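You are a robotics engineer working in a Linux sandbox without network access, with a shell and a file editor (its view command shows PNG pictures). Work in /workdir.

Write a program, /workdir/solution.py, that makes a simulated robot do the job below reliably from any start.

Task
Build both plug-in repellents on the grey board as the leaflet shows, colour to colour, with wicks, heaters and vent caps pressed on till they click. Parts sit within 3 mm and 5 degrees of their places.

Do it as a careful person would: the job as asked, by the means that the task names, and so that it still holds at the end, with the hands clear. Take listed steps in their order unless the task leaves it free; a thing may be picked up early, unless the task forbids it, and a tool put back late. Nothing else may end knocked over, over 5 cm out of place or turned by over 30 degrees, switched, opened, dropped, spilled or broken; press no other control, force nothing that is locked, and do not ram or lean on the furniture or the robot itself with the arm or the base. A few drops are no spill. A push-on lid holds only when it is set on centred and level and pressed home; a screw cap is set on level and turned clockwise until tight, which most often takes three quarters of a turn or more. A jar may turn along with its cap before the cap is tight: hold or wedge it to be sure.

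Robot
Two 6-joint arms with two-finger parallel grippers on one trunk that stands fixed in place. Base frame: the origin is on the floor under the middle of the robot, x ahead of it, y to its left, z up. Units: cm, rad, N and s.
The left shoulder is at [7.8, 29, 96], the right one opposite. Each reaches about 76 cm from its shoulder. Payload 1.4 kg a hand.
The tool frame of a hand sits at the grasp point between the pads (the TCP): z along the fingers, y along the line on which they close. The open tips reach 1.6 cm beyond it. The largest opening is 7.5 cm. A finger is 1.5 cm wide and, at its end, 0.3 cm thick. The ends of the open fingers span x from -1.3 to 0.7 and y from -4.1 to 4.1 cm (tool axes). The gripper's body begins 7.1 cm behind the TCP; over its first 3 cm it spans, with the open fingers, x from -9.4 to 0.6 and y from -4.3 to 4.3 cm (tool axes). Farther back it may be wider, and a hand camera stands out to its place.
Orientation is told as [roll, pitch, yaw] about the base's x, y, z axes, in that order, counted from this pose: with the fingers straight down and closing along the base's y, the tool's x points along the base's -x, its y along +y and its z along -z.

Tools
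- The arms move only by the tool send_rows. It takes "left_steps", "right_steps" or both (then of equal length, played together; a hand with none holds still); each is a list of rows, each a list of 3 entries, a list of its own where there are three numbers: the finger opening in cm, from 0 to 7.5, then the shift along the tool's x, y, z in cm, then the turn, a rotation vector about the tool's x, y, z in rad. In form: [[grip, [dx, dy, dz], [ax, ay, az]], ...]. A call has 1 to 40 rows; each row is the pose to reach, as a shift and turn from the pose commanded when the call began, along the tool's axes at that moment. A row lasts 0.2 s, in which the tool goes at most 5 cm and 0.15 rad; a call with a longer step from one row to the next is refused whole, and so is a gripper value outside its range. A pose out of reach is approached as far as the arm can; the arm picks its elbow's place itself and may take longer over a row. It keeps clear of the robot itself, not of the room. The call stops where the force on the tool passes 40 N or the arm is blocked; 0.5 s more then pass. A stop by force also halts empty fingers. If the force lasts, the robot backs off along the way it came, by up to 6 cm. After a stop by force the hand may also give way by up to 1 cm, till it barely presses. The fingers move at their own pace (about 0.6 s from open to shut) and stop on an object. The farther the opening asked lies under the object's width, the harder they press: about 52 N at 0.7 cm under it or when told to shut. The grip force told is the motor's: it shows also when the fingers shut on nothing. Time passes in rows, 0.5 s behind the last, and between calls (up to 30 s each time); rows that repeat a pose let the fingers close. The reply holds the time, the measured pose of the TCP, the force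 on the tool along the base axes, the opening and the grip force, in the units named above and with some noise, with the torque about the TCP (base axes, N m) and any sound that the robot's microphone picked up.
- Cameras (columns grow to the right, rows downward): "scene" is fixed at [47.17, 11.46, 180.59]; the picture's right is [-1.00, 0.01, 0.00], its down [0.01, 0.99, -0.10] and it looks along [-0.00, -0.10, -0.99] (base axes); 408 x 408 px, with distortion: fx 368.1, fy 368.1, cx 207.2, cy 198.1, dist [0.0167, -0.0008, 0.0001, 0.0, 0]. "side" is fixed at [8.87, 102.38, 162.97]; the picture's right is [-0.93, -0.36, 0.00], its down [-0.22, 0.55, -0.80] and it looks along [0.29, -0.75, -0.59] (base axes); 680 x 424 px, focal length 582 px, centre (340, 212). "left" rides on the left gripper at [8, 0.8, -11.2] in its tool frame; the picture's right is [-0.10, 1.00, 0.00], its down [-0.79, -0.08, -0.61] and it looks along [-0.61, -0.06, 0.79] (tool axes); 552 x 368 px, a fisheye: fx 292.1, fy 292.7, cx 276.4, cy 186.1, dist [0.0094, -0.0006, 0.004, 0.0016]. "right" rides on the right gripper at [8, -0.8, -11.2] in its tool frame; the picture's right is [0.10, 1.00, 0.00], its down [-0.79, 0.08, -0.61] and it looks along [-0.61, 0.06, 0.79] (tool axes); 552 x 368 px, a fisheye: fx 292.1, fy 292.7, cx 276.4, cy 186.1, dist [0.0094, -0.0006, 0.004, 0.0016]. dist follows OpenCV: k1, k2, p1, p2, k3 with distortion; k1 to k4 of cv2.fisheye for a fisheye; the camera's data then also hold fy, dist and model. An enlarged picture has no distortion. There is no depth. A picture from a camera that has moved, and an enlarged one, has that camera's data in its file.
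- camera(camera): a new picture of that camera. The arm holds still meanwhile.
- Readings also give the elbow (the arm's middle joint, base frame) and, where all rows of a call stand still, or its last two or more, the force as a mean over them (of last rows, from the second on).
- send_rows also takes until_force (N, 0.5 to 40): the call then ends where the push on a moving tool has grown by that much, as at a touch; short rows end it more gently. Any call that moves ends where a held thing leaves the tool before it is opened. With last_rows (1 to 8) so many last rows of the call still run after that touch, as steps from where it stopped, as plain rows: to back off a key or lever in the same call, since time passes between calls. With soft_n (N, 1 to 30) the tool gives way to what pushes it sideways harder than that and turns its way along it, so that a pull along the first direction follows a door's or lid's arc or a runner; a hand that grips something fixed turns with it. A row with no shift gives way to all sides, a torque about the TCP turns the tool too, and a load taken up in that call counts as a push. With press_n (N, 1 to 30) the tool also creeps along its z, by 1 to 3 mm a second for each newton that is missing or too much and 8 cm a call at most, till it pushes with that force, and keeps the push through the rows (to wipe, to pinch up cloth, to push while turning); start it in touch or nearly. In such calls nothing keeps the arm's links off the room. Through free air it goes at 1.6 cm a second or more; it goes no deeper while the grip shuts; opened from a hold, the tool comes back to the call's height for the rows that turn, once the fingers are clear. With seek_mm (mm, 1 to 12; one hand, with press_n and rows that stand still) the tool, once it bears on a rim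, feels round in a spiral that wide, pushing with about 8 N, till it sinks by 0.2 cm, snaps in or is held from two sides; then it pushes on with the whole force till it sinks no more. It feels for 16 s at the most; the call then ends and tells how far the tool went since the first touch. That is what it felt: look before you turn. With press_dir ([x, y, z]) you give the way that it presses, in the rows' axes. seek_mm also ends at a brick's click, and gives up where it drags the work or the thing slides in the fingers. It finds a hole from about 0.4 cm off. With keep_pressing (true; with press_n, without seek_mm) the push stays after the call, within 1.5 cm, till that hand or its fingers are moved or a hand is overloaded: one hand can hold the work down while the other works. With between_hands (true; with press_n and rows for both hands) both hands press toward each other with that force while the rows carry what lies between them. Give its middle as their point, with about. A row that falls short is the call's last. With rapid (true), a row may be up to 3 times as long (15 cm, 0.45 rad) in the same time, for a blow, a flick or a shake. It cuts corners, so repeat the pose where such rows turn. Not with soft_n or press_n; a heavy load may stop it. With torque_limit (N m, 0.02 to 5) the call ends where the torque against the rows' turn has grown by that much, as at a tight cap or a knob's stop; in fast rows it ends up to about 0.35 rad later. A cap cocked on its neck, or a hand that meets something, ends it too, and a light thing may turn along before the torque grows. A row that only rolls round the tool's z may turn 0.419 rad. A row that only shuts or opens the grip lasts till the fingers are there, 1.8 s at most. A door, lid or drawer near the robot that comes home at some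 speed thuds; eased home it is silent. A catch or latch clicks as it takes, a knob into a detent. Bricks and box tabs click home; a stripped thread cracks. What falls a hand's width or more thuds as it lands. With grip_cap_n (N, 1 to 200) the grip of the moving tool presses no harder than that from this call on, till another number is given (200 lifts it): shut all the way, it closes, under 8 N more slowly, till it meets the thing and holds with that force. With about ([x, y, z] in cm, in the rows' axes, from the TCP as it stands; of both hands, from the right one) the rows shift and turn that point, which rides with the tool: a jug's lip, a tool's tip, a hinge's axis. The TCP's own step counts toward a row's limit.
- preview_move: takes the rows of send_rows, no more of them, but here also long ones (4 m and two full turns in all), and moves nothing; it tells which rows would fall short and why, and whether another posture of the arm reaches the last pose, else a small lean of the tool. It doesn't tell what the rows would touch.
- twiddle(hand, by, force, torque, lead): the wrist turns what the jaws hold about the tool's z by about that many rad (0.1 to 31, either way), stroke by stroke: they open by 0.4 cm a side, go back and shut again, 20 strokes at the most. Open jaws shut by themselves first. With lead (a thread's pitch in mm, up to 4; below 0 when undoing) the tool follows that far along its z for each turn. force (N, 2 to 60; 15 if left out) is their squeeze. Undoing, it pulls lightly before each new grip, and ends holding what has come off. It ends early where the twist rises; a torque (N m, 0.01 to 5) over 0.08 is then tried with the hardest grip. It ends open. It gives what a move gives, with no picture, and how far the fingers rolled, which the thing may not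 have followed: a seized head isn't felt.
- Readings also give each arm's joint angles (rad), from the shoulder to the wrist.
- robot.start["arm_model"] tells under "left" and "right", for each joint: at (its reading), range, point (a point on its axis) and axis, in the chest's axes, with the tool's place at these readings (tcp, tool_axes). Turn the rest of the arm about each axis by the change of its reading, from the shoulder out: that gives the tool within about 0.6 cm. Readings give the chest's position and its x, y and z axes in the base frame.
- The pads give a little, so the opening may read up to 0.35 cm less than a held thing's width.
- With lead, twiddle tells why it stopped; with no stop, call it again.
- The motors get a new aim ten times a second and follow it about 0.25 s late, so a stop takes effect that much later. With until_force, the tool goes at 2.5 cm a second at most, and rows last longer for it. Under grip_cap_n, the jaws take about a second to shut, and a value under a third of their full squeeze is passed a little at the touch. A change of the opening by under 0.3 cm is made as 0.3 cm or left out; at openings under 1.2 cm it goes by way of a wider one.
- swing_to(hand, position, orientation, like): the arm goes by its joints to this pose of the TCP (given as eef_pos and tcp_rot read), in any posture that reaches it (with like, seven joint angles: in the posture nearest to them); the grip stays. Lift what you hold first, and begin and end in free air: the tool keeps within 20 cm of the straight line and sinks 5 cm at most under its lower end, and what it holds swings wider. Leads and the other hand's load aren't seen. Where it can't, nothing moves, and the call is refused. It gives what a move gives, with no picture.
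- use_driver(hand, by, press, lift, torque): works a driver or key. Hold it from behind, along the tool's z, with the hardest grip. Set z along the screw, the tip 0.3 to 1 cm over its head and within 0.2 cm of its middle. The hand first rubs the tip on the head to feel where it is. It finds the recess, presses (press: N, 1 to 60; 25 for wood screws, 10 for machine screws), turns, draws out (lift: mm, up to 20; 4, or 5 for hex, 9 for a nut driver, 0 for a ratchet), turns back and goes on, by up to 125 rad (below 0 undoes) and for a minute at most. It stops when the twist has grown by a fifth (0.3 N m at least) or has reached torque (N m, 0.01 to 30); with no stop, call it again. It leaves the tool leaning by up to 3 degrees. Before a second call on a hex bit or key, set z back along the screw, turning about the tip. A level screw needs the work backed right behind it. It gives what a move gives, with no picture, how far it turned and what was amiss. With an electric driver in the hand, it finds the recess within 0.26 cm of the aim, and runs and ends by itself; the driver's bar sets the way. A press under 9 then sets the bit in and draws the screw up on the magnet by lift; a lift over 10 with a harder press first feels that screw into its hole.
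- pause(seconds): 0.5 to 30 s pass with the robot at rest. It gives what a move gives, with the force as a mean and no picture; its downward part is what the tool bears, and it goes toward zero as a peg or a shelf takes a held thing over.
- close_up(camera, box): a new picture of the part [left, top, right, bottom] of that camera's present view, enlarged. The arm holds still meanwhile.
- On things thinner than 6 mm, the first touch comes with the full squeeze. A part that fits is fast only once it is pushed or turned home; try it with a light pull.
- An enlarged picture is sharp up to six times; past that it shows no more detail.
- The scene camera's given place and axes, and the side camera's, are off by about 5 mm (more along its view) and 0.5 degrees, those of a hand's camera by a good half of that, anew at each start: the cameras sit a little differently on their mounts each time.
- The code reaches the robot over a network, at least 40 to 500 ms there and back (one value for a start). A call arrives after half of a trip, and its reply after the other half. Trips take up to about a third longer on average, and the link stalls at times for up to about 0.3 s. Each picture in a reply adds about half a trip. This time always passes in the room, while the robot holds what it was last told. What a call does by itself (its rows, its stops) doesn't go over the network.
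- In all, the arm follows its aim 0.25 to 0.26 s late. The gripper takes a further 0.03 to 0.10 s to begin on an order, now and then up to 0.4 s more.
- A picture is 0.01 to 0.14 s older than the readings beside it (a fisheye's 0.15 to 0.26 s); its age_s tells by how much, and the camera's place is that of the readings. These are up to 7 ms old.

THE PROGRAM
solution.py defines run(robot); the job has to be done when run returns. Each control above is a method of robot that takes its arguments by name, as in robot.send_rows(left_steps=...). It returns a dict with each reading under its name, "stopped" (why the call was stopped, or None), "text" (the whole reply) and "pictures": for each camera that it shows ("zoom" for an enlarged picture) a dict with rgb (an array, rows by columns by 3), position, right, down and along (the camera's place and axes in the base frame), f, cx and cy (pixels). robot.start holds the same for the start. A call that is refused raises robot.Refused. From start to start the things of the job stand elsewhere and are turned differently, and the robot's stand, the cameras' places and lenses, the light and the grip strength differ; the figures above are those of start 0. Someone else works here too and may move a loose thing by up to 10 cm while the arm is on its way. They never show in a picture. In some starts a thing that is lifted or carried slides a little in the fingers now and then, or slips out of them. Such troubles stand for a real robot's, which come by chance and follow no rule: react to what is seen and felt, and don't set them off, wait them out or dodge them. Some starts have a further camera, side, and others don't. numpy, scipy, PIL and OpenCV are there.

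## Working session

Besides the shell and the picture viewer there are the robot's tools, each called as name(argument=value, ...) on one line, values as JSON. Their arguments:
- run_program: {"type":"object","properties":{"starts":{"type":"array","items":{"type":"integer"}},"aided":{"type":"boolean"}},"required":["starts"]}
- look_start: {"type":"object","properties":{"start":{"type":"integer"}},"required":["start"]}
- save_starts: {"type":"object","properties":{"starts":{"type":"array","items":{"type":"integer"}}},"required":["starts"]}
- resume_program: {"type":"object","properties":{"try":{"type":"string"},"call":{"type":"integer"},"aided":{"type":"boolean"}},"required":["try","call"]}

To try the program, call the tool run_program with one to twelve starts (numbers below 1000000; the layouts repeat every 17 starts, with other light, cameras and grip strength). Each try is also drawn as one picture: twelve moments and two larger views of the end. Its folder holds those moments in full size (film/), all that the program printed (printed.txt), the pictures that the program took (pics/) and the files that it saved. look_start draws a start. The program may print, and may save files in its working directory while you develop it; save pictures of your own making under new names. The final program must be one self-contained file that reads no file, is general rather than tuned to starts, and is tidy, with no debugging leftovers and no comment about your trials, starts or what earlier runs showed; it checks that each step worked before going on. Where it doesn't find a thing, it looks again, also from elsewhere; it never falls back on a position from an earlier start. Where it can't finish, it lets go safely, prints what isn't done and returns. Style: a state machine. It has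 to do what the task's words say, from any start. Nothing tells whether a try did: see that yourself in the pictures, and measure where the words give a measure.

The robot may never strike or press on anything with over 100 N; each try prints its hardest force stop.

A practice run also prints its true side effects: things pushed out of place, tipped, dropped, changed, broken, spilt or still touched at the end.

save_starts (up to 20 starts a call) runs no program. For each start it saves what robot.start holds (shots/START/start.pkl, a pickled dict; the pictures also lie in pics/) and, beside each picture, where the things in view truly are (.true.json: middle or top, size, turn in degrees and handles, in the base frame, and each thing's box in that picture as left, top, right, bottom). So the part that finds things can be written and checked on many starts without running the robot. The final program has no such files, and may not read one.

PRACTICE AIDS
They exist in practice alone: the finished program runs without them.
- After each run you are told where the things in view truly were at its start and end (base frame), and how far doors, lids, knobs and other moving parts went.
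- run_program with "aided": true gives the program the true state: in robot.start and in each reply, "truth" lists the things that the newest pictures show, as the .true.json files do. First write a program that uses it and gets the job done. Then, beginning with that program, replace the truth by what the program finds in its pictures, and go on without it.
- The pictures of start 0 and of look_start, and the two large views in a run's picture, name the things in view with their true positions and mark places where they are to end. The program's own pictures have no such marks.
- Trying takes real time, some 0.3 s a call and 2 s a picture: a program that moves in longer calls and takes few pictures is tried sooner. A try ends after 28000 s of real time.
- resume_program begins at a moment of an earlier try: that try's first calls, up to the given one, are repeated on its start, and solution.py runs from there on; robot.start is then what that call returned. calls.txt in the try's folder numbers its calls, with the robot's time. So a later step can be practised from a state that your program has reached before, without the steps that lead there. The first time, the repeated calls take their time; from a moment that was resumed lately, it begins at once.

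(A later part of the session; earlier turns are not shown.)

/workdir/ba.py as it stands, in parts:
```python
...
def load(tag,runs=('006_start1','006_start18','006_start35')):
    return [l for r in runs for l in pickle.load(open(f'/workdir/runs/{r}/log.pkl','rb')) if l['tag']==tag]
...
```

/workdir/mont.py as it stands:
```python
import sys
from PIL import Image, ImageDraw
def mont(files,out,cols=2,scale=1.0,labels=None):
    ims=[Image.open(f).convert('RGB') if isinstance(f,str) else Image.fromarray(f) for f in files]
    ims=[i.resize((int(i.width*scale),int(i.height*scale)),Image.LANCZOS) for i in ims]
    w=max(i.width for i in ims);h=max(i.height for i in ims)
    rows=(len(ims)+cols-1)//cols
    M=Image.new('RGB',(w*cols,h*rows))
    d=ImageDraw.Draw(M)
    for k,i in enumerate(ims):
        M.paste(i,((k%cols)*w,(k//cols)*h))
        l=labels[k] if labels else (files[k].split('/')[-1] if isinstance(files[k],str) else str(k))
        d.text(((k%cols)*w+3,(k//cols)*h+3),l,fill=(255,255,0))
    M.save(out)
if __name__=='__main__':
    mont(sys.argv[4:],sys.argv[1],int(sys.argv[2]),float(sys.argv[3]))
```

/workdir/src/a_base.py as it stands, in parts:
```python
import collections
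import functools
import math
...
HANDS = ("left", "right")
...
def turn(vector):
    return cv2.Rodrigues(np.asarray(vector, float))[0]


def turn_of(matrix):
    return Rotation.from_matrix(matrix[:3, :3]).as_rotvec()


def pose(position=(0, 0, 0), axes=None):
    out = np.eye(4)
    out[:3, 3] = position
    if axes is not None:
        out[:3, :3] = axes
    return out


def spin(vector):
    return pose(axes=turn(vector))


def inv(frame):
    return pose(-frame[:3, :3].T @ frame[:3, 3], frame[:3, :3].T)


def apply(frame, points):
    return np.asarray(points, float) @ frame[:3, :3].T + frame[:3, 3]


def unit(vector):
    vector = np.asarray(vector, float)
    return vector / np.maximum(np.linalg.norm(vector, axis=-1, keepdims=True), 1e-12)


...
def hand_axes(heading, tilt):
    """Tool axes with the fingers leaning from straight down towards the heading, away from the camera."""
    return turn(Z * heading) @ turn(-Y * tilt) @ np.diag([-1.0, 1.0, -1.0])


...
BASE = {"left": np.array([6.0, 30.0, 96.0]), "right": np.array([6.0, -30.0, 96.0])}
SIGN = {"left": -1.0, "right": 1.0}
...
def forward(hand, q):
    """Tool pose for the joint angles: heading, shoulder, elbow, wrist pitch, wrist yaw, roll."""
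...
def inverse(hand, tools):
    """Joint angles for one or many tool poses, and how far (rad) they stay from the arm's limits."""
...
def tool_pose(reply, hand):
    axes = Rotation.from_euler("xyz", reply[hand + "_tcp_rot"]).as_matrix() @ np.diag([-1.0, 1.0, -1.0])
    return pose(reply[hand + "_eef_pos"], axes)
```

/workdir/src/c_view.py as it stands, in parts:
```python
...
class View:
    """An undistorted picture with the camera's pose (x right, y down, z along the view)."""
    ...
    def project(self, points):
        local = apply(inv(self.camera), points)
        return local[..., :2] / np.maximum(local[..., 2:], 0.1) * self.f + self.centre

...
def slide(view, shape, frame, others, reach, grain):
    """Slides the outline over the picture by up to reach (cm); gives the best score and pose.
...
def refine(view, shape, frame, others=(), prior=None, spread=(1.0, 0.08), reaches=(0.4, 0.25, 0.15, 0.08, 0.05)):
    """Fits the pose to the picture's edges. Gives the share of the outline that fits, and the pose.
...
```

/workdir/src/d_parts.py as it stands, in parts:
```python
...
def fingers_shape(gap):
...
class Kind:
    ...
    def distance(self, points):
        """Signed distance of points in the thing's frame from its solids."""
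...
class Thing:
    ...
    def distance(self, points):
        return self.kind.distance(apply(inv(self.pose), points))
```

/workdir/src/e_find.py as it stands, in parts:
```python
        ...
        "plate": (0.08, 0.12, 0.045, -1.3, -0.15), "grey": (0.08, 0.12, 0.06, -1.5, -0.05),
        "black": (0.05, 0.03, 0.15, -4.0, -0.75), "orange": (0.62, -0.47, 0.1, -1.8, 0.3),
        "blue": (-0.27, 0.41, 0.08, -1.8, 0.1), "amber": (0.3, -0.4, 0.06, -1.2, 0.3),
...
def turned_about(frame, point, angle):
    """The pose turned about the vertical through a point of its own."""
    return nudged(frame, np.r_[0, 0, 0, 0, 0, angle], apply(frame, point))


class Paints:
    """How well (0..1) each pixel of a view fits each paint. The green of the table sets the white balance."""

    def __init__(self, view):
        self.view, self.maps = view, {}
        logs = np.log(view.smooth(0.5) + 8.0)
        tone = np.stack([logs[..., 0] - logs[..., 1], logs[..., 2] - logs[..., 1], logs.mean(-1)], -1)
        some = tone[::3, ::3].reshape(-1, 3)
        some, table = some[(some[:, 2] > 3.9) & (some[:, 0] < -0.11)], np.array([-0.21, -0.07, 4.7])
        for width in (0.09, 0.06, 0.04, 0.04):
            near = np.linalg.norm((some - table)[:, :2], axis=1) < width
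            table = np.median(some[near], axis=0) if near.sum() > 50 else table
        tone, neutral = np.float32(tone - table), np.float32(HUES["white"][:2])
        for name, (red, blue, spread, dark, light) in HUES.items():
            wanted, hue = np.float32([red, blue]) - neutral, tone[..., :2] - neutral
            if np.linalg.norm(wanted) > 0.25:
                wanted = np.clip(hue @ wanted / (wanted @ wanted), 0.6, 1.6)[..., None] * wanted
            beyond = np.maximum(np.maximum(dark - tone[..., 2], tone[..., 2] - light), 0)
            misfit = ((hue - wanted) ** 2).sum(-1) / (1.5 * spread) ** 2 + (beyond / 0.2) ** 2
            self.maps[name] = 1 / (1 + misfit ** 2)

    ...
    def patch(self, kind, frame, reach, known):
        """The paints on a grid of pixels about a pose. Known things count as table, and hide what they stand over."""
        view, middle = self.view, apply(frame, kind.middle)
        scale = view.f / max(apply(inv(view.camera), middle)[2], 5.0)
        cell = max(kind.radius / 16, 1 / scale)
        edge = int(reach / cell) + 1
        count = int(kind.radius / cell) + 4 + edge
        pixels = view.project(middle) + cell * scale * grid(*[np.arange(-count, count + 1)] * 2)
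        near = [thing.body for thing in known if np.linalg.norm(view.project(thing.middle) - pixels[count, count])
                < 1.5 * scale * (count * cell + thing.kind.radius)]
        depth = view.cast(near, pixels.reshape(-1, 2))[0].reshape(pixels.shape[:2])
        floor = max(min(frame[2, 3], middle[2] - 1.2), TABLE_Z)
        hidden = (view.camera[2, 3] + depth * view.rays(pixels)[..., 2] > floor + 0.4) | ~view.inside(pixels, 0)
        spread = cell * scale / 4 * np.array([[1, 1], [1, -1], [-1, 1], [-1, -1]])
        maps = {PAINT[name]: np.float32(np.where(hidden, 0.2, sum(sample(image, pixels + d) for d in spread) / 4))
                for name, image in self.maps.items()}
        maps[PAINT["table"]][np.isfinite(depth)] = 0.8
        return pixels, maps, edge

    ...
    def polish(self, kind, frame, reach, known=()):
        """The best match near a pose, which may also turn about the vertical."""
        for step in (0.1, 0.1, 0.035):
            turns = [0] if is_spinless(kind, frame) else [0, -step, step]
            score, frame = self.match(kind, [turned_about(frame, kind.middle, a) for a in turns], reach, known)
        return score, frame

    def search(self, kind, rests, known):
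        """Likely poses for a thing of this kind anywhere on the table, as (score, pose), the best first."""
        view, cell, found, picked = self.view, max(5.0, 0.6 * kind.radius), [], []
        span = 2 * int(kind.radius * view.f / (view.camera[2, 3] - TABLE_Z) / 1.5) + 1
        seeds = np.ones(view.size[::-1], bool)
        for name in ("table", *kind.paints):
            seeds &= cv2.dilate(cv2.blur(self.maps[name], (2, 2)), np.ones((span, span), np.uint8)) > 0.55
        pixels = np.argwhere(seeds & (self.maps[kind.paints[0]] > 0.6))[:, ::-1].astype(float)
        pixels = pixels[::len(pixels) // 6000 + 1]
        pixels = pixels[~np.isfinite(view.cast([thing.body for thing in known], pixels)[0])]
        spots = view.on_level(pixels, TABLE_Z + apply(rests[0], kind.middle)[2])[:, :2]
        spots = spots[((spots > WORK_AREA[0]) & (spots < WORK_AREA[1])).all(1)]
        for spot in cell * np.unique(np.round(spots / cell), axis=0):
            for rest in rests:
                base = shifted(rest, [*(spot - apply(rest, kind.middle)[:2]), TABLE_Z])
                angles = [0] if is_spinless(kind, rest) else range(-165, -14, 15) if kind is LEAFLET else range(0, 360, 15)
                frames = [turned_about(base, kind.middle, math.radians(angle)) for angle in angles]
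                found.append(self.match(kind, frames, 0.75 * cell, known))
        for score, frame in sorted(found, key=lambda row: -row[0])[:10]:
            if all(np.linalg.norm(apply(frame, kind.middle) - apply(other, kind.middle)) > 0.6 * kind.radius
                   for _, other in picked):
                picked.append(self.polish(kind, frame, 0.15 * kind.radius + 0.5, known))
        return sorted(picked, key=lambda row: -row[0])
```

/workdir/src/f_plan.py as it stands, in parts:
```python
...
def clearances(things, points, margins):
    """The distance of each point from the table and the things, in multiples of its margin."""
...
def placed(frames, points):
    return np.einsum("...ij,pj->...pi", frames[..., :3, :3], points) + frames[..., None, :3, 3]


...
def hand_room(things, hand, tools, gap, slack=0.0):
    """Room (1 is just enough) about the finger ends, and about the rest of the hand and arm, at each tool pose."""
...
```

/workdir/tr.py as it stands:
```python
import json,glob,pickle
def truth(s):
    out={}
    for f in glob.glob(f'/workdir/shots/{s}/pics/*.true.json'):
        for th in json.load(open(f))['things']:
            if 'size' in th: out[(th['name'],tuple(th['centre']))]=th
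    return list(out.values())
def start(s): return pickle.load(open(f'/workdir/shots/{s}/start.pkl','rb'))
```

View /workdir/v/a.png

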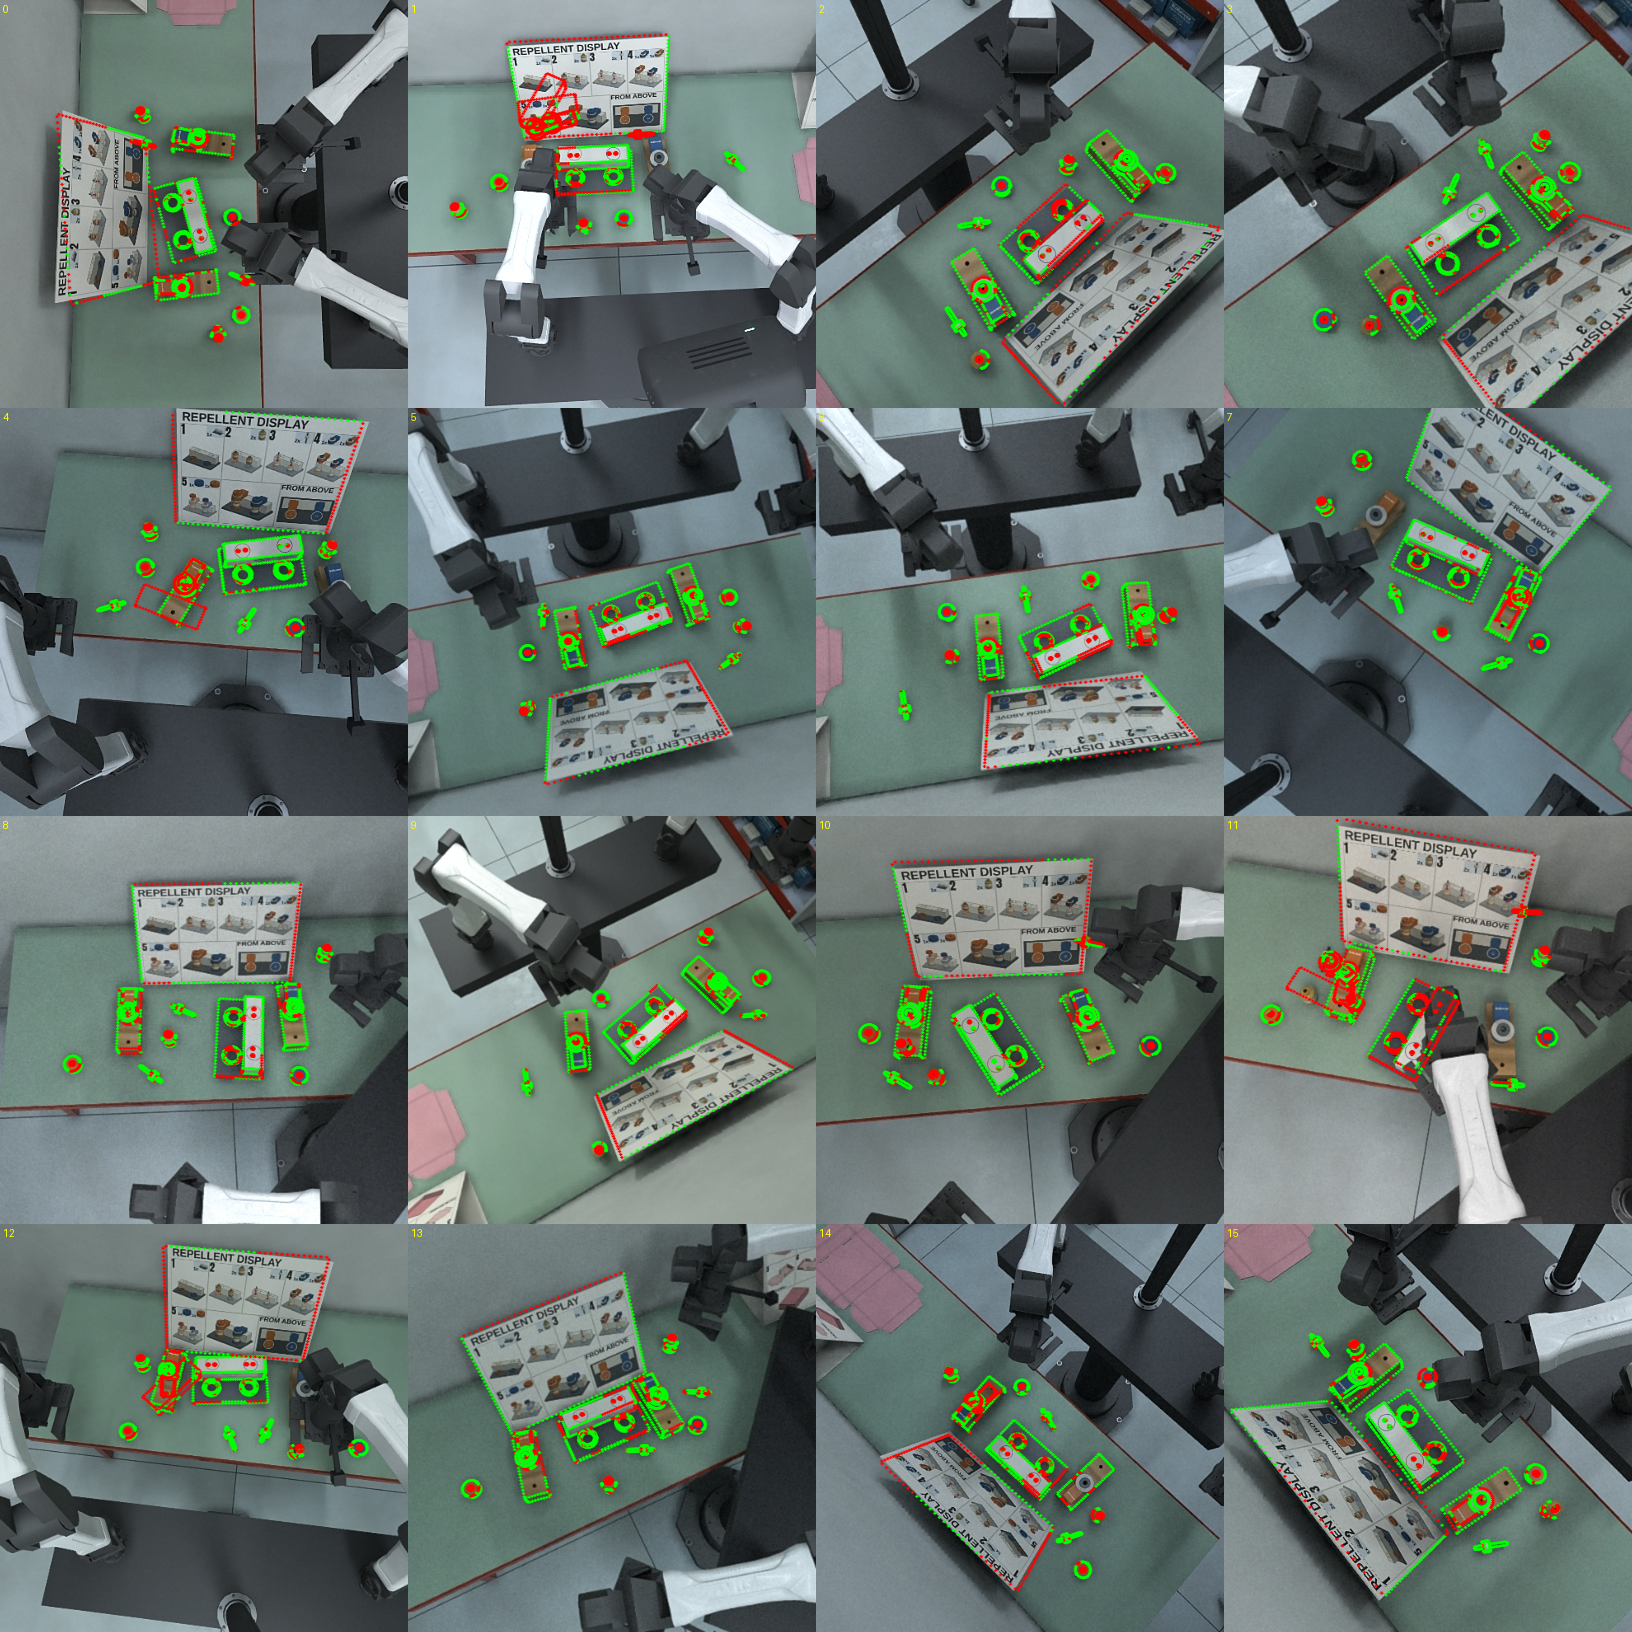

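```bash
cd /workdir && python3 - <<'E'
p='/workdir/src/e_find.py'; s=open(p).read()
s=s.replace('"orange": (0.62, -0.47, 0.1, -1.8, 0.3)','"orange": (0.63, -0.47, 0.06, -1.8, 0.3)')
s=s.replace('0.6, 1.6)[..., None]','0.75, 1.6)[..., None]')
s=s.replace('np.where(hidden, 0.2,','np.where(hidden, 0.1,')
s=s.replace('''    def __init__(self, view):
        self.view, self.maps = view, {}''','''    def __init__(self, view, table=None):
        self.view, self.maps = view, {}''')
s=s.replace('''        some = tone[::3, ::3].reshape(-1, 3)
        some, table = some[(some[:, 2] > 3.9) & (some[:, 0] < -0.11)], np.array([-0.21, -0.07, 4.7])
        for width in (0.09, 0.06, 0.04, 0.04):
            near = np.linalg.norm((some - table)[:, :2], axis=1) < width
            table = np.median(some[near], axis=0) if near.sum() > 50 else table
''','''        if table is None:
            some = tone[::3, ::3].reshape(-1, 3)
            some, table = some[(some[:, 2] > 3.9) & (some[:, 0] < -0.11)], np.array([-0.21, -0.07, 4.7])
            for width in (0.09, 0.06, 0.04, 0.04):
                near = np.linalg.norm((some - table)[:, :2], axis=1) < width
                table = np.median(some[near], axis=0) if near.sum() > 50 else table
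        self.table = table
''')
s=s.replace('''        return sorted(picked, key=lambda row: -row[0])''','''        return [(score, frame) for score, frame in sorted(picked, key=lambda row: -row[0])
                if all(thing.distance(apply(frame, kind.cloud)).min() > -1.2 for thing in known)]''')
open(p,'w').write(s)
E
python3 c2.py scene 0 2 3 5 6 7 8 9 10 13 14 15; python3 - <<'E'
from dv import *
for s in (1,18):
    L=pickle.load(open(f'runs/008_start{s}/log.pkl','rb'))
    for e in L:
        r=e['read']; T=tool_pose(r,'left'); print(s,e['tag'].ljust(6),T[:3,3],np.array(r['left_wrist_force']),np.array(r['left_wrist_torque']),np.degrees(inverse('left',T)[0]).round(2))
E
```

```text
0: | boa 0.61 (0.42)| lea 0.70 (0.67)| blo 0.70 0.66| hea 0.69 (0.42)| hea 0.79 (0.35)| cap 0.59| cap 0.66| bot 0.63 0.62| wic 0.62 0.56! (0.53) 7.7s
2: | boa 0.66 (0.37)| lea 0.65 (0.64)| blo 0.66!| hea 0.40! (0.34)| hea 0.41 (0.27)| cap 0.84 (0.50)| cap 0.81| bot 0.71 0.40!| wic 0.93 0.91 (0.68) 11.9s
3: | boa 0.65 (0.64)| lea 0.60 (0.55)| blo 0.72 0.66| hea 0.80 (0.48)| hea 0.78 (0.37)| cap 0.84| cap 0.93| bot 0.67 0.57| wic 0.92 0.84 (0.79) 10.2s
5: | boa 0.62 (0.44)| lea 0.73 (0.52)| blo 0.69 0.65| hea 0.72 (0.41)| hea 0.74 (0.36)| cap 0.78| cap 0.94| bot 0.64 0.61| wic 0.91 0.83 (0.78) 9.2s
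6: | boa 0.61 (0.56)| lea 0.73 (0.52)| blo 0.71 0.63| hea 0.81 (0.49)| hea 0.78 (0.43)| cap 0.50| cap 0.88| bot 0.66 0.54| wic 0.90 0.81 (0.66) 10.6s
7: | boa 0.69 (0.43)| lea 0.65 (0.50)| blo 0.71! 0.71! (0.49)| hea 0.44! (0.44)| hea 0.42 (0.41)| cap 0.83 (0.57)| cap 0.95| bot 0.76 0.62 (0.29)| wic 0.90 0.87 (0.60) 9.1s
8: | boa 0.71 (0.43)| lea 0.69 (0.55)| blo 0.72! 0.70| hea 0.79 (0.48)| hea 0.77 (0.34)| cap 0.83| cap 0.94| bot 0.62 0.62| wic 0.89 0.87 (0.79) 10.0s
9: | boa 0.61 (0.59)| lea 0.73 (0.61)| blo 0.75 0.75 (0.62)| hea 0.81 (0.80)| hea 0.26! (0.26)| cap 0.82| cap 0.71 (0.39)| bot 0.68 0.57| wic 0.88 0.87 (0.71) 10.9s
10: | boa 0.71 (0.41)| lea 0.66 (0.55)| blo 0.74! 0.73| hea 0.84 (0.51)| hea 0.81 (0.34)| cap 0.85| cap 0.94| bot 0.66| wic 0.87 0.63! (0.58) 9.7s
13: | boa 0.64 (0.41)| lea 0.65 (0.53)| blo 0.72! 0.69| hea 0.78 (0.49)| hea 0.75 (0.35)| cap 0.84| cap 0.92| bot 0.66 0.62| wic 0.88 0.81 (0.64) 10.1s
14: | boa 0.61 (0.56)| lea 0.70 (0.53)| blo 0.69 0.65| hea 0.61 (0.41)| hea 0.80 (0.42)| cap 0.77| cap 0.92| bot 0.64 0.57| wic 0.89 0.83 (0.78) 10.0s
15: | boa 0.66 (0.65)| lea 0.66 (0.48)| blo 0.69 0.65| hea 0.60 (0.41)| hea 0.80 (0.44)| cap| cap 0.58| bot 0.60 0.45| wic 0.91 0.87 (0.62) 10.5s
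1 above  [47.54 15.62 78.54] [ 0.  -0.7  1.3] [ 0.01  0.   -0.02] [-18.96  46.97  82.77  39.95  -0.23  -2.2 ]
1 touch  [47.52 15.55 76.84] [-0.5 -0.8  1.2] [ 0.   -0.04  0.04] [-19.03  48.78  83.72  37.19  -0.17  -2.21]
1 step   [47.51 15.62 76.76] [-1.  -0.3  4.8] [0.02 0.05 0.02] [-18.95  48.91  83.69  37.2   -0.15  -2.13]
1 step   [47.48 15.59 76.68] [ 0.   0.1 13.6] [0.03 0.06 0.  ] [-19.    48.96  83.8   37.04  -0.16  -2.18]
1 step   [47.44 15.62 76.6 ] [-1.3 -0.1 18.1] [0.04 0.05 0.01] [-18.98  49.05  83.83  37.03  -0.15  -2.16]
1 step   [47.45 15.65 76.49] [-2.6  0.3 24.8] [0.07 0.07 0.01] [-18.94  49.27  83.7   37.06  -0.14  -2.12]
1 step   [47.38 15.67 76.32] [-2.4  1.3 30.3] [0.07 0.04 0.  ] [-18.96  49.47  83.77  36.97  -0.2   -2.14]
1 up     [47.46 15.58 78.49] [-0.2 -0.6 -1.2] [-0.01  0.02  0.02] [-19.04  47.09  82.67  40.16  -0.22  -2.22]
1 press  [47.4  15.68 76.55] [-2.4  0.7 21.2] [0.03 0.01 0.04] [-18.94  49.04  83.98  36.95  -0.2   -2.12]
1 after  [47.4  15.68 76.55] [-2.4  1.3 20.7] [0.05 0.03 0.  ] [-18.94  49.04  83.98  36.95  -0.2   -2.12]
1 up     [47.42 15.67 87.29] [-0.4  0.  -0.3] [-0.01 -0.06  0.01] [-18.91  40.37  73.42  56.11  -0.07  -1.98]
1 above  [47.41 15.5  78.29] [-1.1  0.4  0.8] [-0.01  0.02 -0.02] [-19.47  33.18 113.03   2.29  -0.99  -2.09]
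1 touch  [47.44 15.52 76.81] [-0.8 -0.6  1.1] [ 0.02 -0.01  0.01] [-19.44  35.47 113.53  -0.5   -1.04  -2.16]
1 step   [47.44 15.58 76.7 ] [-4.4  0.8  9.9] [ 0.04  0.   -0.01] [-19.37  35.61 113.62  -0.73  -1.06  -2.2 ]
1 step   [47.43 15.57 76.6 ] [-7.9  2.9 20.2] [0.04 0.09 0.  ] [-19.37  35.8  113.53  -0.72  -1.    -2.11]
1 step   [47.42 15.63 76.49] [-12.7   3.6  30.7] [0.01 0.04 0.04] [-19.29  35.99 113.44  -0.65  -0.95  -2.04]
1 up     [47.48 15.57 79.42] [-0.4 -1.2 -1.3] [ 0.01 -0.01 -0.03] [-19.35  31.61 112.35   4.54  -0.99  -2.09]
1 press  [47.35 15.63 76.61] [-7.9  2.3 18.4] [ 0.02  0.09 -0.01] [-19.34  35.7  113.6   -0.51  -1.04  -2.18]
1 after  [47.34 15.62 76.62] [-7.1  1.5 19.8] [0.03 0.08 0.  ] [-19.36  35.68 113.61  -0.5   -1.05  -2.2 ]
1 up     [47.39 15.6  87.83] [-0.1 -0.2 -1.7] [-0.06  0.02 -0.03] [-19.34  21.88 104.91  21.82  -0.92  -1.98]
1 above  [47.41 15.59 78.3 ] [-0.8  1.1  1.2] [0.01 0.01 0.05] [-37.42  66.29  65.71  64.39 -39.8   65.02]
1 touch  [47.34 15.78 77.35] [ 1.5 -1.4  0.4] [-0.01  0.01 -0.04] [-37.48  67.69  65.92  63.33 -40.67  65.07]
1 step   [47.46 15.65 77.26] [-1.7  0.5  2. ] [ 0.04  0.03 -0.01] [-37.51  68.18  65.08  63.63 -40.63  65.  ]
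1 step   [47.5  15.71 77.21] [-2.8 -0.3  4.4] [-0.01  0.04 -0.01] [-37.57  68.65  64.75  63.9  -41.31  64.98]
1 step   [47.56 15.76 77.12] [-1.2 -4.   6.7] [-0.05  0.02  0.02] [-37.68  69.08  64.71  63.74 -42.24  64.94]
1 step   [47.58 15.8  77.05] [-4.5 -0.9 12.7] [-1.23  0.08 -0.45] [-37.65  69.25  64.62  63.74 -42.34  65.  ]
1 step   [47.58 15.79 76.97] [-5.5 -1.6 16.8] [-1.73  0.18 -0.48] [-37.67  69.6   64.19  64.06 -42.38  64.86]
1 step   [47.61 15.73 76.9 ] [-6.4 -1.5 21.2] [-2.36  0.28 -0.7 ] [-37.75  69.84  63.98  64.07 -42.56  64.94]
1 step   [47.61 15.72 76.86] [-6.6 -2.3 25.8] [-2.82  0.41 -0.7 ] [-37.76  70.25  63.34  64.69 -42.55  64.87]
1 up     [47.57 15.59 78.47] [ 0.7  0.3 -1.4] [-0.02 -0.06  0.  ] [-37.48  66.57  65.22  64.73 -40.64  64.97]
1 press  [47.63 15.71 76.94] [-4.8 -1.5 20.7] [-2.21  0.34 -0.58] [-37.75  69.9   63.76  64.32 -42.53  65.04]
1 after  [47.61 15.71 76.96] [-1.7 -3.1 19.3] [-2.    0.65 -0.12] [-37.75  69.67  64.1   64.03 -42.46  65.08]
1 up     [47.54 15.59 87.  ] [ 1.  -1.8 -1.5] [ 0.   -0.01 -0.03] [-37.49  57.34  62.64  76.54 -40.51  65.34]
18 above  [47.53 15.53 78.33] [0.3 0.7 0.9] [ 0.01  0.04 -0.01] [-19.08  47.12  83.02  39.43  -0.06  -1.57]
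18 touch  [47.57 15.46 76.87] [-1.2  0.8  2.1] [-0.01 -0.01  0.02] [-19.17  48.76  83.68  37.07  -0.13  -1.61]
18 step   [47.55 15.49 76.82] [ 1.9 -1.2  7. ] [-0.04  0.06 -0.02] [-19.11  48.71  83.91  36.83  -0.09  -1.72]
18 step   [47.49 15.5  76.68] [ 0.2  0.7 11.7] [ 0.03  0.06 -0.01] [-19.15  48.89  83.93  36.81  -0.12  -1.59]
18 step   [47.53 15.59 76.59] [-2.2  0.4 19.8] [ 0.06  0.06 -0.02] [-19.    49.16  83.66  36.99  -0.05  -1.56]
18 step   [47.46 15.58 76.49] [-0.8  0.8 26. ] [ 0.06  0.08 -0.03] [-19.02  49.04  84.13  36.51  -0.02  -1.69]
18 up     [47.41 15.61 79.14] [ 1.9 -0.8 -0.6] [-0.02  0.01  0.  ] [-18.96  46.06  82.94  40.63   0.1   -1.63]
18 press  [47.31 15.69 76.52] [-3.1  0.2 20.6] [0.04 0.   0.  ] [-18.94  48.85  84.43  36.64  -0.    -1.62]
18 after  [47.3  15.66 76.54] [-1.6  0.2 21.3] [0.04 0.03 0.01] [-18.99  48.73  84.6   36.47  -0.01  -1.66]
18 up     [47.32 15.7  87.19] [ 0.1 -0.5 -0.5] [ 0.    0.   -0.01] [-18.89  39.92  74.42  55.34   0.12  -1.56]
18 above  [47.41 15.45 78.33] [0.3 0.  0.7] [0.01 0.03 0.02] [-19.5   33.24 112.69   2.79  -0.85  -1.87]
18 touch  [47.49 15.43 76.79] [-0.6 -0.5  2.3] [-0.02  0.01 -0.02] [-19.51  35.66 113.18  -0.23  -0.92  -1.88]
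18 step   [47.51 15.6  76.73] [-3.9  1.   8.3] [0.03 0.04 0.03] [-19.31  35.66 113.44  -0.59  -0.97  -1.86]
18 step   [47.5  15.68 76.6 ] [-6.2  2.1 18. ] [0.   0.08 0.04] [-19.2   35.81 113.58  -0.89  -0.91  -1.86]
18 step   [47.47 15.66 76.51] [-14.    5.8  27.3] [0.04 0.1  0.02] [-19.26  35.96 113.53  -0.87  -1.    -1.92]
18 up     [47.43 15.65 79.47] [-0.1 -0.6 -1.3] [-0.02 -0.04  0.03] [-19.26  31.52 112.26   4.95  -0.91  -1.87]
18 press  [47.37 15.66 76.6 ] [-6.8  2.9 18.1] [0.06 0.08 0.05] [-19.24  35.78 113.44  -0.32  -0.8   -1.81]
18 after  [47.35 15.61 76.57] [-8.6  3.6 20.3] [0.06 0.06 0.02] [-19.32  35.82 113.46  -0.38  -0.85  -1.88]
18 up     [47.29 15.63 87.83] [0.3 0.5 0.1] [ 0.   -0.01  0.  ] [-19.32  21.75 105.06  21.92  -0.82  -1.82]
18 above  [47.45 15.48 78.29] [-0.7  0.   0.7] [ 0.01 -0.01 -0.01] [-37.51  66.54  65.24  64.68 -39.83  65.11]
18 touch  [47.55 15.57 77.35] [ 1.1 -1.3  0. ] [0. 0. 0.] [-37.55  68.24  64.73  63.83 -40.72  65.15]
18 step   [47.64 15.57 77.25] [-1.  -0.5  3.3] [-0.08  0.04  0.02] [-37.52  68.7   64.19  64.02 -40.94  65.1 ]
18 step   [47.66 15.62 77.22] [-0.5 -1.8  3.2] [-0.02  0.01  0.02] [-37.56  68.71  64.52  63.66 -41.39  65.21]
18 step   [47.69 15.73 77.15] [-2.7 -1.3  7.5] [ 0.03  0.04 -0.01] [-37.61  69.25  64.22  63.92 -42.22  65.01]
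18 step   [47.74 15.78 77.06] [-1.9 -2.2 13.6] [-1.26  0.14 -0.18] [-37.6   69.33  64.47  63.44 -42.59  65.08]
18 step   [47.75 15.68 76.99] [-4.5 -0.7 16.7] [-1.69  0.21 -0.42] [-37.69  69.72  63.88  63.86 -42.58  65.06]
18 step   [47.76 15.65 76.92] [-4.1 -1.3 22.6] [-2.31  0.39 -0.52] [-37.74  70.26  63.11  64.54 -42.68  65.  ]
18 step   [47.76 15.65 76.9 ] [-4.3 -2.4 25.5] [-2.66  0.65 -0.26] [-37.77  70.48  62.85  64.82 -42.79  65.03]
18 up     [47.53 15.59 78.52] [ 0.1 -1.  -0.6] [ 0.01 -0.04  0.01] [-37.58  66.51  65.41  64.78 -40.89  65.2 ]
18 press  [47.62 15.73 76.95] [-1.7 -3.8 19.7] [-2.06  0.68 -0.12] [-37.76  69.91  63.79  64.37 -42.62  65.16]
18 after  [47.62 15.72 76.97] [-1.6 -3.9 18.5] [-1.9   0.64 -0.18] [-37.75  69.86  63.78  64.4  -42.51  65.12]
18 up     [47.49 15.86 87.34] [ 1.5 -1.6 -1. ] [-0.04  0.02  0.01] [-37.32  56.55  63.5   76.43 -40.83  65.53]
```

```bash
cd /workdir && python3 - <<'E'
from dv import *
from scipy.optimize import least_squares
def jac(q):
    T=forward('left',q); return np.array([np.r_[(forward('left',q+1e-5*e)[:3,3]-T[:3,3]),turn_of(forward('left',q+1e-5*e)@inv(T))]/1e-5 for e in np.eye(6)]).T
D=[([-18.95,49.05,83.8,37.0,-.16,-2.16],[-0.09,0.025,1],0.4/6.4),([-19.35,35.8,113.5,-.7,-1,-2.1],[-0.42,0.14,1],0.4/10.0),([-37.55,68.6,64.7,63.9,-41.3,65],[-0.6,-0.35,1],0.4/2.3)]
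def res(p,n=2):
    K=np.exp([p[0],p[0],p[0],p[1],p[2],p[2]]); r=[]
    for q,F,c in D[:n]:
        J=jac(np.radians(q))[:3]; d=J@(J.T@np.array(F)/K); r+=list((d-[0,0,c])/c)
    return np.r_[r,0.1*(p[2]-p[1])]
s=least_squares(res,np.log([8000,2000,1500.])); print(np.exp(s.x)/100,s.fun,res(s.x,3))
K=np.exp([s.x[0]]*3+[s.x[1],s.x[2],s.x[2]])
for q,F,c in D:
    J=jac(np.radians(q)); d=J@(J[:3].T@Z/K)*25; print('25 N:',d[:3],np.degrees(d[3:]))
for r,t in ((50,0.3),(55,0.45),(60,0.6),(65,0.8),(40,0),(45,0)):
    q,m=inverse('left',pose((6+r,30,83),hand_axes(0,t))); J=jac(q); d=J@(J[:3].T@Z/K)*25; F=np.linalg.solve(J[:3]@(J[:3]/K).T,Z); print(r,t,m.round(2),'25 N:',d[:3],np.degrees(d[3:]),F/F[2])
E
```

```text
[332.498  11.846  14.296] [-0.089 -0.018  0.007  0.103 -0.036 -0.028  0.019] [-0.089 -0.018  0.007  0.103 -0.036 -0.028 -0.429  0.402 -0.055  0.019]
25 N: [ 1.098 -0.415  1.683] [-0.973 -2.468 -0.004]
25 N: [ 5.335 -1.841  3.47 ] [ -4.411 -12.817   0.074]
25 N: [1.035 2.115 5.469] [13.763 -3.07  -3.951]
50 0.3 0.51 25 N: [ 2.572 -0.     2.481] [-0.   -6.77 -0.  ] [-0.195  0.     1.   ]
55 0.45 0.39 25 N: [ 4.408 -0.     3.741] [ -0.    -11.491  -0.   ] [-0.355  0.     1.   ]
60 0.6 0.27 25 N: [ 5.928 -0.     5.534] [ -0.    -16.028  -0.   ] [-0.532  0.     1.   ]
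65 0.8 0.23 25 N: [ 7.276 -0.     8.374] [ -0.    -21.541  -0.   ] [-0.816  0.     1.   ]
40 0 0.52 25 N: [-1.385 -0.     1.78 ] [-0.     2.828 -0.   ] [0.106 0.    1.   ]
45 0 0.3 25 N: [-1.386 -0.     2.118] [-0.     2.566 -0.   ] [0.108 0.    1.   ]
```

```bash
cd /workdir
python3 - <<'E'
p='/workdir/src/e_find.py'; s=open(p).read()
s=s.replace('"orange": (0.63, -0.47, 0.06, -1.8, 0.3)','"orange": (0.62, -0.47, 0.075, -1.8, 0.3)')
open(p,'w').write(s)
E
cat >> src/f_plan.py <<'E'


def polar(hand, tool):
    """Bearing, radius and height about the arm's base; heading off that bearing, tilt and bank of the tool."""
    x, y, _ = tool[:3, 3] - BASE[hand]
    bank, pitch, heading = Rotation.from_matrix(tool[:3, :3] @ np.diag([-1.0, 1.0, -1.0])).as_euler("xyz")
    bearing = math.atan2(y, x)
    return np.array([bearing, math.hypot(x, y), tool[2, 3], math.remainder(heading - bearing, 2 * np.pi), -pitch, bank])


def from_polar(hand, rows):
    bearing, radius, height, heading, tilt, bank = np.atleast_2d(rows).T
    tools = np.tile(np.eye(4), (len(radius), 1, 1))
    tools[:, :3, :3] = Rotation.from_euler("xyz", np.c_[bank, -tilt, bearing + heading]).as_matrix() * [-1, 1, -1]
    tools[:, :3, 3] = np.c_[BASE[hand][:2] + radius[:, None] * np.c_[np.cos(bearing), np.sin(bearing)], height]
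    return tools


def way_through(hand, corners, step=1.0):
    """Tool poses along the way through polar corners, step rows of the arm's top speed apart and easing at the ends."""
    corners = np.array(corners)
    knots = np.linspace(0, len(corners) - 1, 30 * len(corners) - 29)
    rows = np.stack([np.interp(knots, np.arange(len(corners)), column) for column in corners.T], 1)
    tools = from_polar(hand, rows)
    turns = Rotation.from_matrix(tools[1:, :3, :3] @ tools[:-1, :3, :3].transpose(0, 2, 1)).magnitude()
    length = np.r_[0, np.cumsum(np.maximum(np.linalg.norm(np.diff(tools[:, :3, 3], axis=0), axis=1) / 4.2, turns / 0.135))]
    count = int(length[-1] / step) + 3
    speed = np.minimum(np.minimum(np.arange(count), np.arange(count)[::-1]) * 0.4 + 0.35, 1)
    marks = np.cumsum(speed) / speed.sum() * length[-1]
    return from_polar(hand, np.stack([np.interp(marks, length, column) for column in rows.T], 1))


def plan_way(things, hand, start, end, gap, load=None):
    """Polar corners of a clear way between two tool poses. load holds the points of a held part, in the tool frame."""
    ends, best = [polar(hand, start), polar(hand, end)], (-np.inf, None)
    for rise, pull, easing in sorted(itertools.product((0, 3, 6, 10, 15, 22), (0, 5, 12), (0, 1)),
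                                     key=lambda row: row[0] + 0.7 * row[1] + 5 * row[2]):
        level = min(ends[0][2], ends[1][2]) + rise
        vias = [np.r_[row[0], max(row[1] - pull, min(row[1], 32)), max(row[2], level), row[3:]] for row in ends]
        middle = np.mean(vias, axis=0) * [1, 1, 1, 1, 1 - easing, 1] + [0, 0, 0, 0, 0.25 * easing, 0]
        corners = [ends[0], vias[0], middle, vias[1], ends[1]]
        tools = way_through(hand, corners, 0.4)
        away = np.minimum(*(np.linalg.norm(tools[:, :3, 3] - tool[:3, 3], axis=1) for tool in (start, end)))
        slack = np.minimum(0.3 * away, 1.8)[:, None]
        room = np.minimum(*hand_room(things, hand, tools, gap, slack))
        if load is not None:
            room = np.minimum(room, clearances(things, placed(tools, load), 0.3 + slack).min(-1))
        margin = inverse(hand, tools)[1]
        worth = min(room.min() / np.clip(min(room[0], room[-1]), 0.3, 1), 1 + 20 * (margin.min() - min(0.04, *margin[[0, -1]])))
        if worth > 0.95:
            return corners
        best = max(best, (worth, corners), key=lambda row: row[0])
    return best[1] if best[0] > 0.4 else None
E
sed -i 's/^import functools$/import functools\nimport itertools/' src/a_base.py
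cat > src/g_arm.py <<'E'


# ---------------------------------------------------------------- one arm with its camera

PARK_RADIUS, PARK_HEIGHT, PARK_TILT = 21.0, 110.0, 0.5


class Trouble(Exception):
    """A step did not work out; the job looks at the table anew."""


def square_box(pixels, size, least):
    """The smallest square about the pixels that lies in a picture of this size."""
    low, high = np.clip(pixels.min(0), 0, size), np.clip(pixels.max(0), 0, size)
    side = min(max(*(high - low), least), *size)
    corner = np.clip((low + high - side) / 2, 0, size - side)
    return [int(value) for value in (*corner, *(corner + side))]


def around(point, radius):
    return point + radius * np.r_[np.eye(3), -np.eye(3)]


class Arm:
    """Moves in the frame of the room's model. What the camera sees tells how far the readings are off that."""

    def __init__(self, robot, hand):
        self.robot, self.hand, self.lens = robot, hand, robot.start["pictures"][hand]
        self.reply, self.read = robot.start, tool_pose(robot.start, hand)
        self.given_mount = self.mount = inv(self.read) @ View(self.lens).camera
        self.shift, self.twist = np.zeros(3), np.eye(3)
        self.gap, self.parked, self.calibrated = 7.5, False, False
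        self.part = self.hold = None

    @property
    def tool(self):
        return pose(self.read[:3, 3] + self.shift, self.twist @ self.read[:3, :3])

    @property
    def opening(self):
        return self.reply[self.hand + "_finger_gap"]

    @property
    def force(self):
        return np.array(self.reply.get(self.hand + "_mean force", self.reply[self.hand + "_wrist_force"]))

    def as_read(self, tool):
        return pose(tool[:3, 3] - self.shift, self.twist.T @ tool[:3, :3])

    def believe(self, tool):
        self.shift, self.twist = tool[:3, 3] - self.read[:3, 3], tool[:3, :3] @ self.read[:3, :3].T

    def send(self, tools, **options):
        """One call through these tool poses. Gives why it stopped early, if it did."""
        steps = [inv(self.read) @ self.as_read(tool) for tool in tools]
        rows = [[float(self.gap), step[:3, 3].tolist(), turn_of(step).tolist()] for step in steps]
        self.reply = self.robot.send_rows(**{self.hand + "_steps": rows}, **options)
        self.read = tool_pose(self.reply, self.hand)
        return self.reply["stopped"]

    def follow(self, corners):
        tools = way_through(self.hand, corners)
        for chunk in np.array_split(tools, len(tools) // 38 + 1):
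            if self.send([*chunk, chunk[-1]]):
                raise Trouble(f"the {self.hand} arm was stopped on its way: {self.reply['stopped']}")

    def line(self, tool, pace=1.5, **options):
        """A straight move at pace cm a row."""
        start = self.tool
        shift, rotation = tool[:3, 3] - start[:3, 3], turn_of(tool @ inv(start))
        count = int(max(np.linalg.norm(shift) / pace, np.linalg.norm(rotation) / 0.07)) + 1
        return self.send([pose(start[:3, 3] + part * shift, turn(part * rotation) @ start[:3, :3])
                          for part in [*np.arange(1, count + 1) / count, 1]][-40:], **options)

    def settle(self, tool, tolerance, tries=3):
        """Moves till the readings agree with the pose."""
        for _ in range(tries):
            if np.linalg.norm(tool[:3, 3] - self.tool[:3, 3]) < tolerance and angle_between(tool, self.tool) < 0.015:
                break
            self.line(tool)

    def set_gap(self, gap, **options):
        self.gap = min(gap, 7.5)
        self.send([self.tool] * 2, **options)

    def travel(self, things, tool):
        """Goes to a pose by a clear way. The way out of the parking place runs high, over what isn't surveyed."""
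        start, lead = self.tool, []
        if self.parked:
            lead = [polar(self.hand, start)]
            start = from_polar(self.hand, [polar(self.hand, tool)[0], PARK_RADIUS, PARK_HEIGHT, 0, PARK_TILT, 0])[0]
        corners = self.way(things, start, tool)
        self.parked = False
        self.follow(lead + corners)

    def park(self, things):
        if not self.parked:
            rows = [[bearing, PARK_RADIUS, PARK_HEIGHT, 0, PARK_TILT, 0]
                    for bearing in (polar(self.hand, self.tool)[0], -SIGN[self.hand] * np.pi / 2)]
            self.follow(self.way(things, self.tool, from_polar(self.hand, rows[0])[0]) + [rows[1]])
            self.parked = True

    def way(self, things, start, end):
        load = None if self.part is None else apply(self.hold, self.part.kind.cloud)
        gap = self.opening if self.part else max(self.gap, self.opening)
        corners = plan_way([thing for thing in things if thing is not self.part], self.hand, start, end, gap, load)
        if corners is None:
            raise Trouble(f"the {self.hand} arm has no clear way")
        return corners

    def look(self, points):
        """An enlarged picture of the hand's camera that takes in these points."""
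        local = apply(inv(self.tool @ self.mount), points)
        angle = np.arctan2(np.hypot(local[:, 0], local[:, 1]), local[:, 2])
        pixels = unit(local[:, :2]) * angle[:, None] * self.lens["f"] + [self.lens["cx"], self.lens["cy"]]
        box = square_box(pixels, np.array(np.shape(self.lens["rgb"])[1::-1]), 100)
        picture = self.robot.close_up(camera=self.hand, box=box)["pictures"]["zoom"]
        self.read = View(picture).camera @ inv(self.given_mount)
        return View(picture, self.tool @ self.mount)

    @property
    def fingers(self):
        return fingers_shape(round(self.opening, 2)), self.tool

    def calibrate(self):
        """Finds where the camera truly sits, from the open fingers in its picture."""
        shape, tool = self.fingers
        view = self.look(apply(tool, [(x, y * (self.opening / 2 + 1.5), z) for y in (-1, 1) for x, z in ((1, 3), (-2, -2))]))
        tool = self.tool
        start = slide(view, shape, tool, (), 0.8, 0.08)[1]
        share, seen = refine(view, shape, start, (), tool, (0.3, 0.006))
        if share > 0.55:
            self.mount, self.calibrated = inv(seen) @ view.camera, True


def angle_between(one, other):
    return np.linalg.norm(turn_of(one @ inv(other)))
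E
cat > src/h_room.py <<'E'


# ---------------------------------------------------------------- what stands where

FLAT = (1.0, 1.0, 0.01, 0.001, 0.001, 0.1)
LEAST_SCORE = {"board": 0.45, "leaflet": 0.45, "block": 0.5, "heater": 0.45, "cap": 0.5, "bottle": 0.42, "wick": 0.6}


class Room:
    """The model of the table, kept by the fixed cameras."""

    def __init__(self, robot):
        self.robot, self.things, self.spots = robot, [Thing(ROBOT, np.eye(4))], []
        self.cameras = [name for name in ("scene", "side") if name in robot.start["pictures"]]

    def all(self, kind):
        return [thing for thing in self.things if thing.kind is kind]

    def bodies(self, *left_out):
        return [thing.body for thing in self.things if thing not in left_out]

    def overview(self, camera):
        picture = dict(self.robot.camera(camera=camera)["pictures"][camera])
        if np.any(picture.get("dist", 0)):
            matrix = np.array([[picture["f"], 0, picture["cx"]], [0, picture["f"], picture["cy"]], [0, 0, 1.0]])
            picture["rgb"] = cv2.undistort(np.ascontiguousarray(picture["rgb"]), matrix, np.array(picture["dist"], float))
        return Paints(View(picture))

    def confirm(self, camera, paints, kind, frame, known):
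        """Looks closely at a likely pose. Gives the true pose, or None if no such thing is there."""
        if kind is not LEAFLET:
            pixels = paints.view.project(around(apply(frame, kind.middle), kind.radius + 3.5))
            box = square_box(pixels, paints.view.size, 60)
            paints = Paints(View(self.robot.close_up(camera=camera, box=box)["pictures"]["zoom"]), paints.table)
        starts = [frame] + ([turned_about(frame, kind.middle, np.pi)] if kind.turned and abs(frame[2, 2]) < 0.5 else [])
        score, frame = max((paints.polish(kind, start, 2.5, known) for start in starts), key=lambda row: row[0])
        grain = max(kind.radius / 14, 0.3)
        share, frame = refine(paints.view, kind.shape, frame, [thing.body for thing in known], None,
                              np.multiply(FLAT, [grain, grain, 1, 1, 1, 1]), grain * np.array([1.5, 1, 0.6, 0.4]))
        return frame if score > LEAST_SCORE[kind.name] and share > 0.25 else None

    def find(self, camera, paints, kind, count):
        """Searches the overview till count things of the kind are known."""
        if len(self.all(kind)) >= count:
            return
        rests = [kind.rests[:1], kind.rests[1:]]
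        for group in [None] * (kind.name == "heater") + [group for group in rests if group]:
            if group is None:
                found = sorted((paints.polish(kind, block.pose @ spin(Z * angle) @ HEATER_ON_BLOCK, 2, self.things)
                                for block in self.all(BLOCK) for angle in (0, np.pi)), key=lambda row: -row[0])
            else:
                found = paints.search(kind, group, self.things)
            for score, frame in found[:count + 2]:
                vacant = all(thing.distance(apply(frame, kind.cloud)).min() > -1.2 for thing in self.all(kind))
                if score > 0.8 * LEAST_SCORE[kind.name] and vacant:
                    frame = self.confirm(camera, paints, kind, frame, self.things)
                    self.things += [Thing(kind, frame)] if frame is not None else []
                if len(self.all(kind)) >= count:
                    return

    def survey(self):
        for camera in self.cameras:
            wanted = [(BOARD, 1), (LEAFLET, 1), (BLOCK, 2), *[(kind, 1) for kind in (*HEATER.values(), *CAP.values())],
                      (BOTTLE, 2), (WICK, 2)]
            if all(len(self.all(kind)) >= count for kind, count in wanted):
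                break
            paints = self.overview(camera)
            for kind, count in wanted:
                self.find(camera, paints, kind, count)
E
cat > h_survey.py <<'E'

import pickle, time
class Rec:
    def __init__(s,r): s.r=r; s.start=r.start; s.log=[]; s.Refused=r.Refused
    def __getattr__(s,n):
        def f(**k):
            o=getattr(s.r,n)(**k); s.log.append((n,k,o)); return o
        return f
def run(robot):
    robot=Rec(robot); room=Room(robot)
    arms=[Arm(robot,h) for h in HANDS]
    for a in arms: a.park(room.things)
    room.survey()
    print([(t.kind.name,t.middle[:2].round(0).tolist()) for t in room.things[1:]])
    pickle.dump(dict(log=robot.log,start=robot.start,things=[(t.kind.name,t.kind.paints,t.pose) for t in room.things[1:]]),open('log.pkl','wb'))
E
cat src/*.py h_survey.py > solution.py; python3 - <<'E'
from dv import *
st=tr.start(1); print({k:(v if k!='rgb' else v.dtype) for k,v in st['pictures']['scene'].items()}); print({k:(v if k!='rgb' else v.dtype) for k,v in st['pictures']['left'].items()})
class R: start=st
for s in range(17):
  R.start=tr.start(s)
  for h in HANDS:
    a=Arm(R,h); a.follow=lambda c:print(h,len(way_through(h,c)),inverse(h,way_through(h,c))[1].min().round(2),end='; ')
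    a.park([Thing(ROBOT,np.eye(4))])
print(a.given_mount)
E
```

```text
{'position': array([  0.93,  13.69, 214.9 ]), 'right': array([-0.053, -0.999,  0.   ]), 'down': array([-0.955,  0.051, -0.292]), 'along': array([ 0.291, -0.015, -0.957]), 'f': 510.4, 'cx': 207.2, 'cy': 198.1, 'fy': 510.4, 'dist': array([ 0.017, -0.001,  0.   ,  0.   ,  0.   ]), 'model': 'radial', 'age_s': 0.04, 'rgb': dtype('uint8')}
{'position': array([ 21.93,  26.56, 108.81]), 'right': array([ 0.102,  0.995, -0.007]), 'down': array([ 0.786, -0.077,  0.613]), 'along': array([ 0.609, -0.068, -0.79 ]), 'f': 292.1, 'cx': 276.4, 'cy': 186.1, 'fy': 292.7, 'dist': array([ 0.009, -0.001,  0.004,  0.002]), 'model': 'fisheye', 'age_s': 0.221, 'rgb': dtype('uint8')}
left 24 0.17; right 28 0.17; left 19 0.17; right 28 0.17; left 27 0.01; right 15 0.17; left 24 0.11; right 27 0.04; left 15 0.17; right 27 0.12; left 16 0.13; right 21 0.12; left 15 0.17; right 25 0.17; left 25 0.17; right 15 0.17; left 15 0.14; right 27 0.06; left 16 0.09; right 24 0.07; left 15 0.13; right 25 0.17; left 24 0.17; right 27 0.07; left 15 0.07; right 25 0.17; left 15 0.17; right 21 0.17; left 15 0.17; right 25 0.17; left 24 0.17; right 24 0.17; left 15 0.17; right 24 0.17; [[  0.097  -0.787  -0.609   8.019]
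 [  0.995   0.077   0.06   -0.824]
 [ -0.     -0.612   0.791 -11.139]
 [  0.      0.      0.      1.   ]]
```

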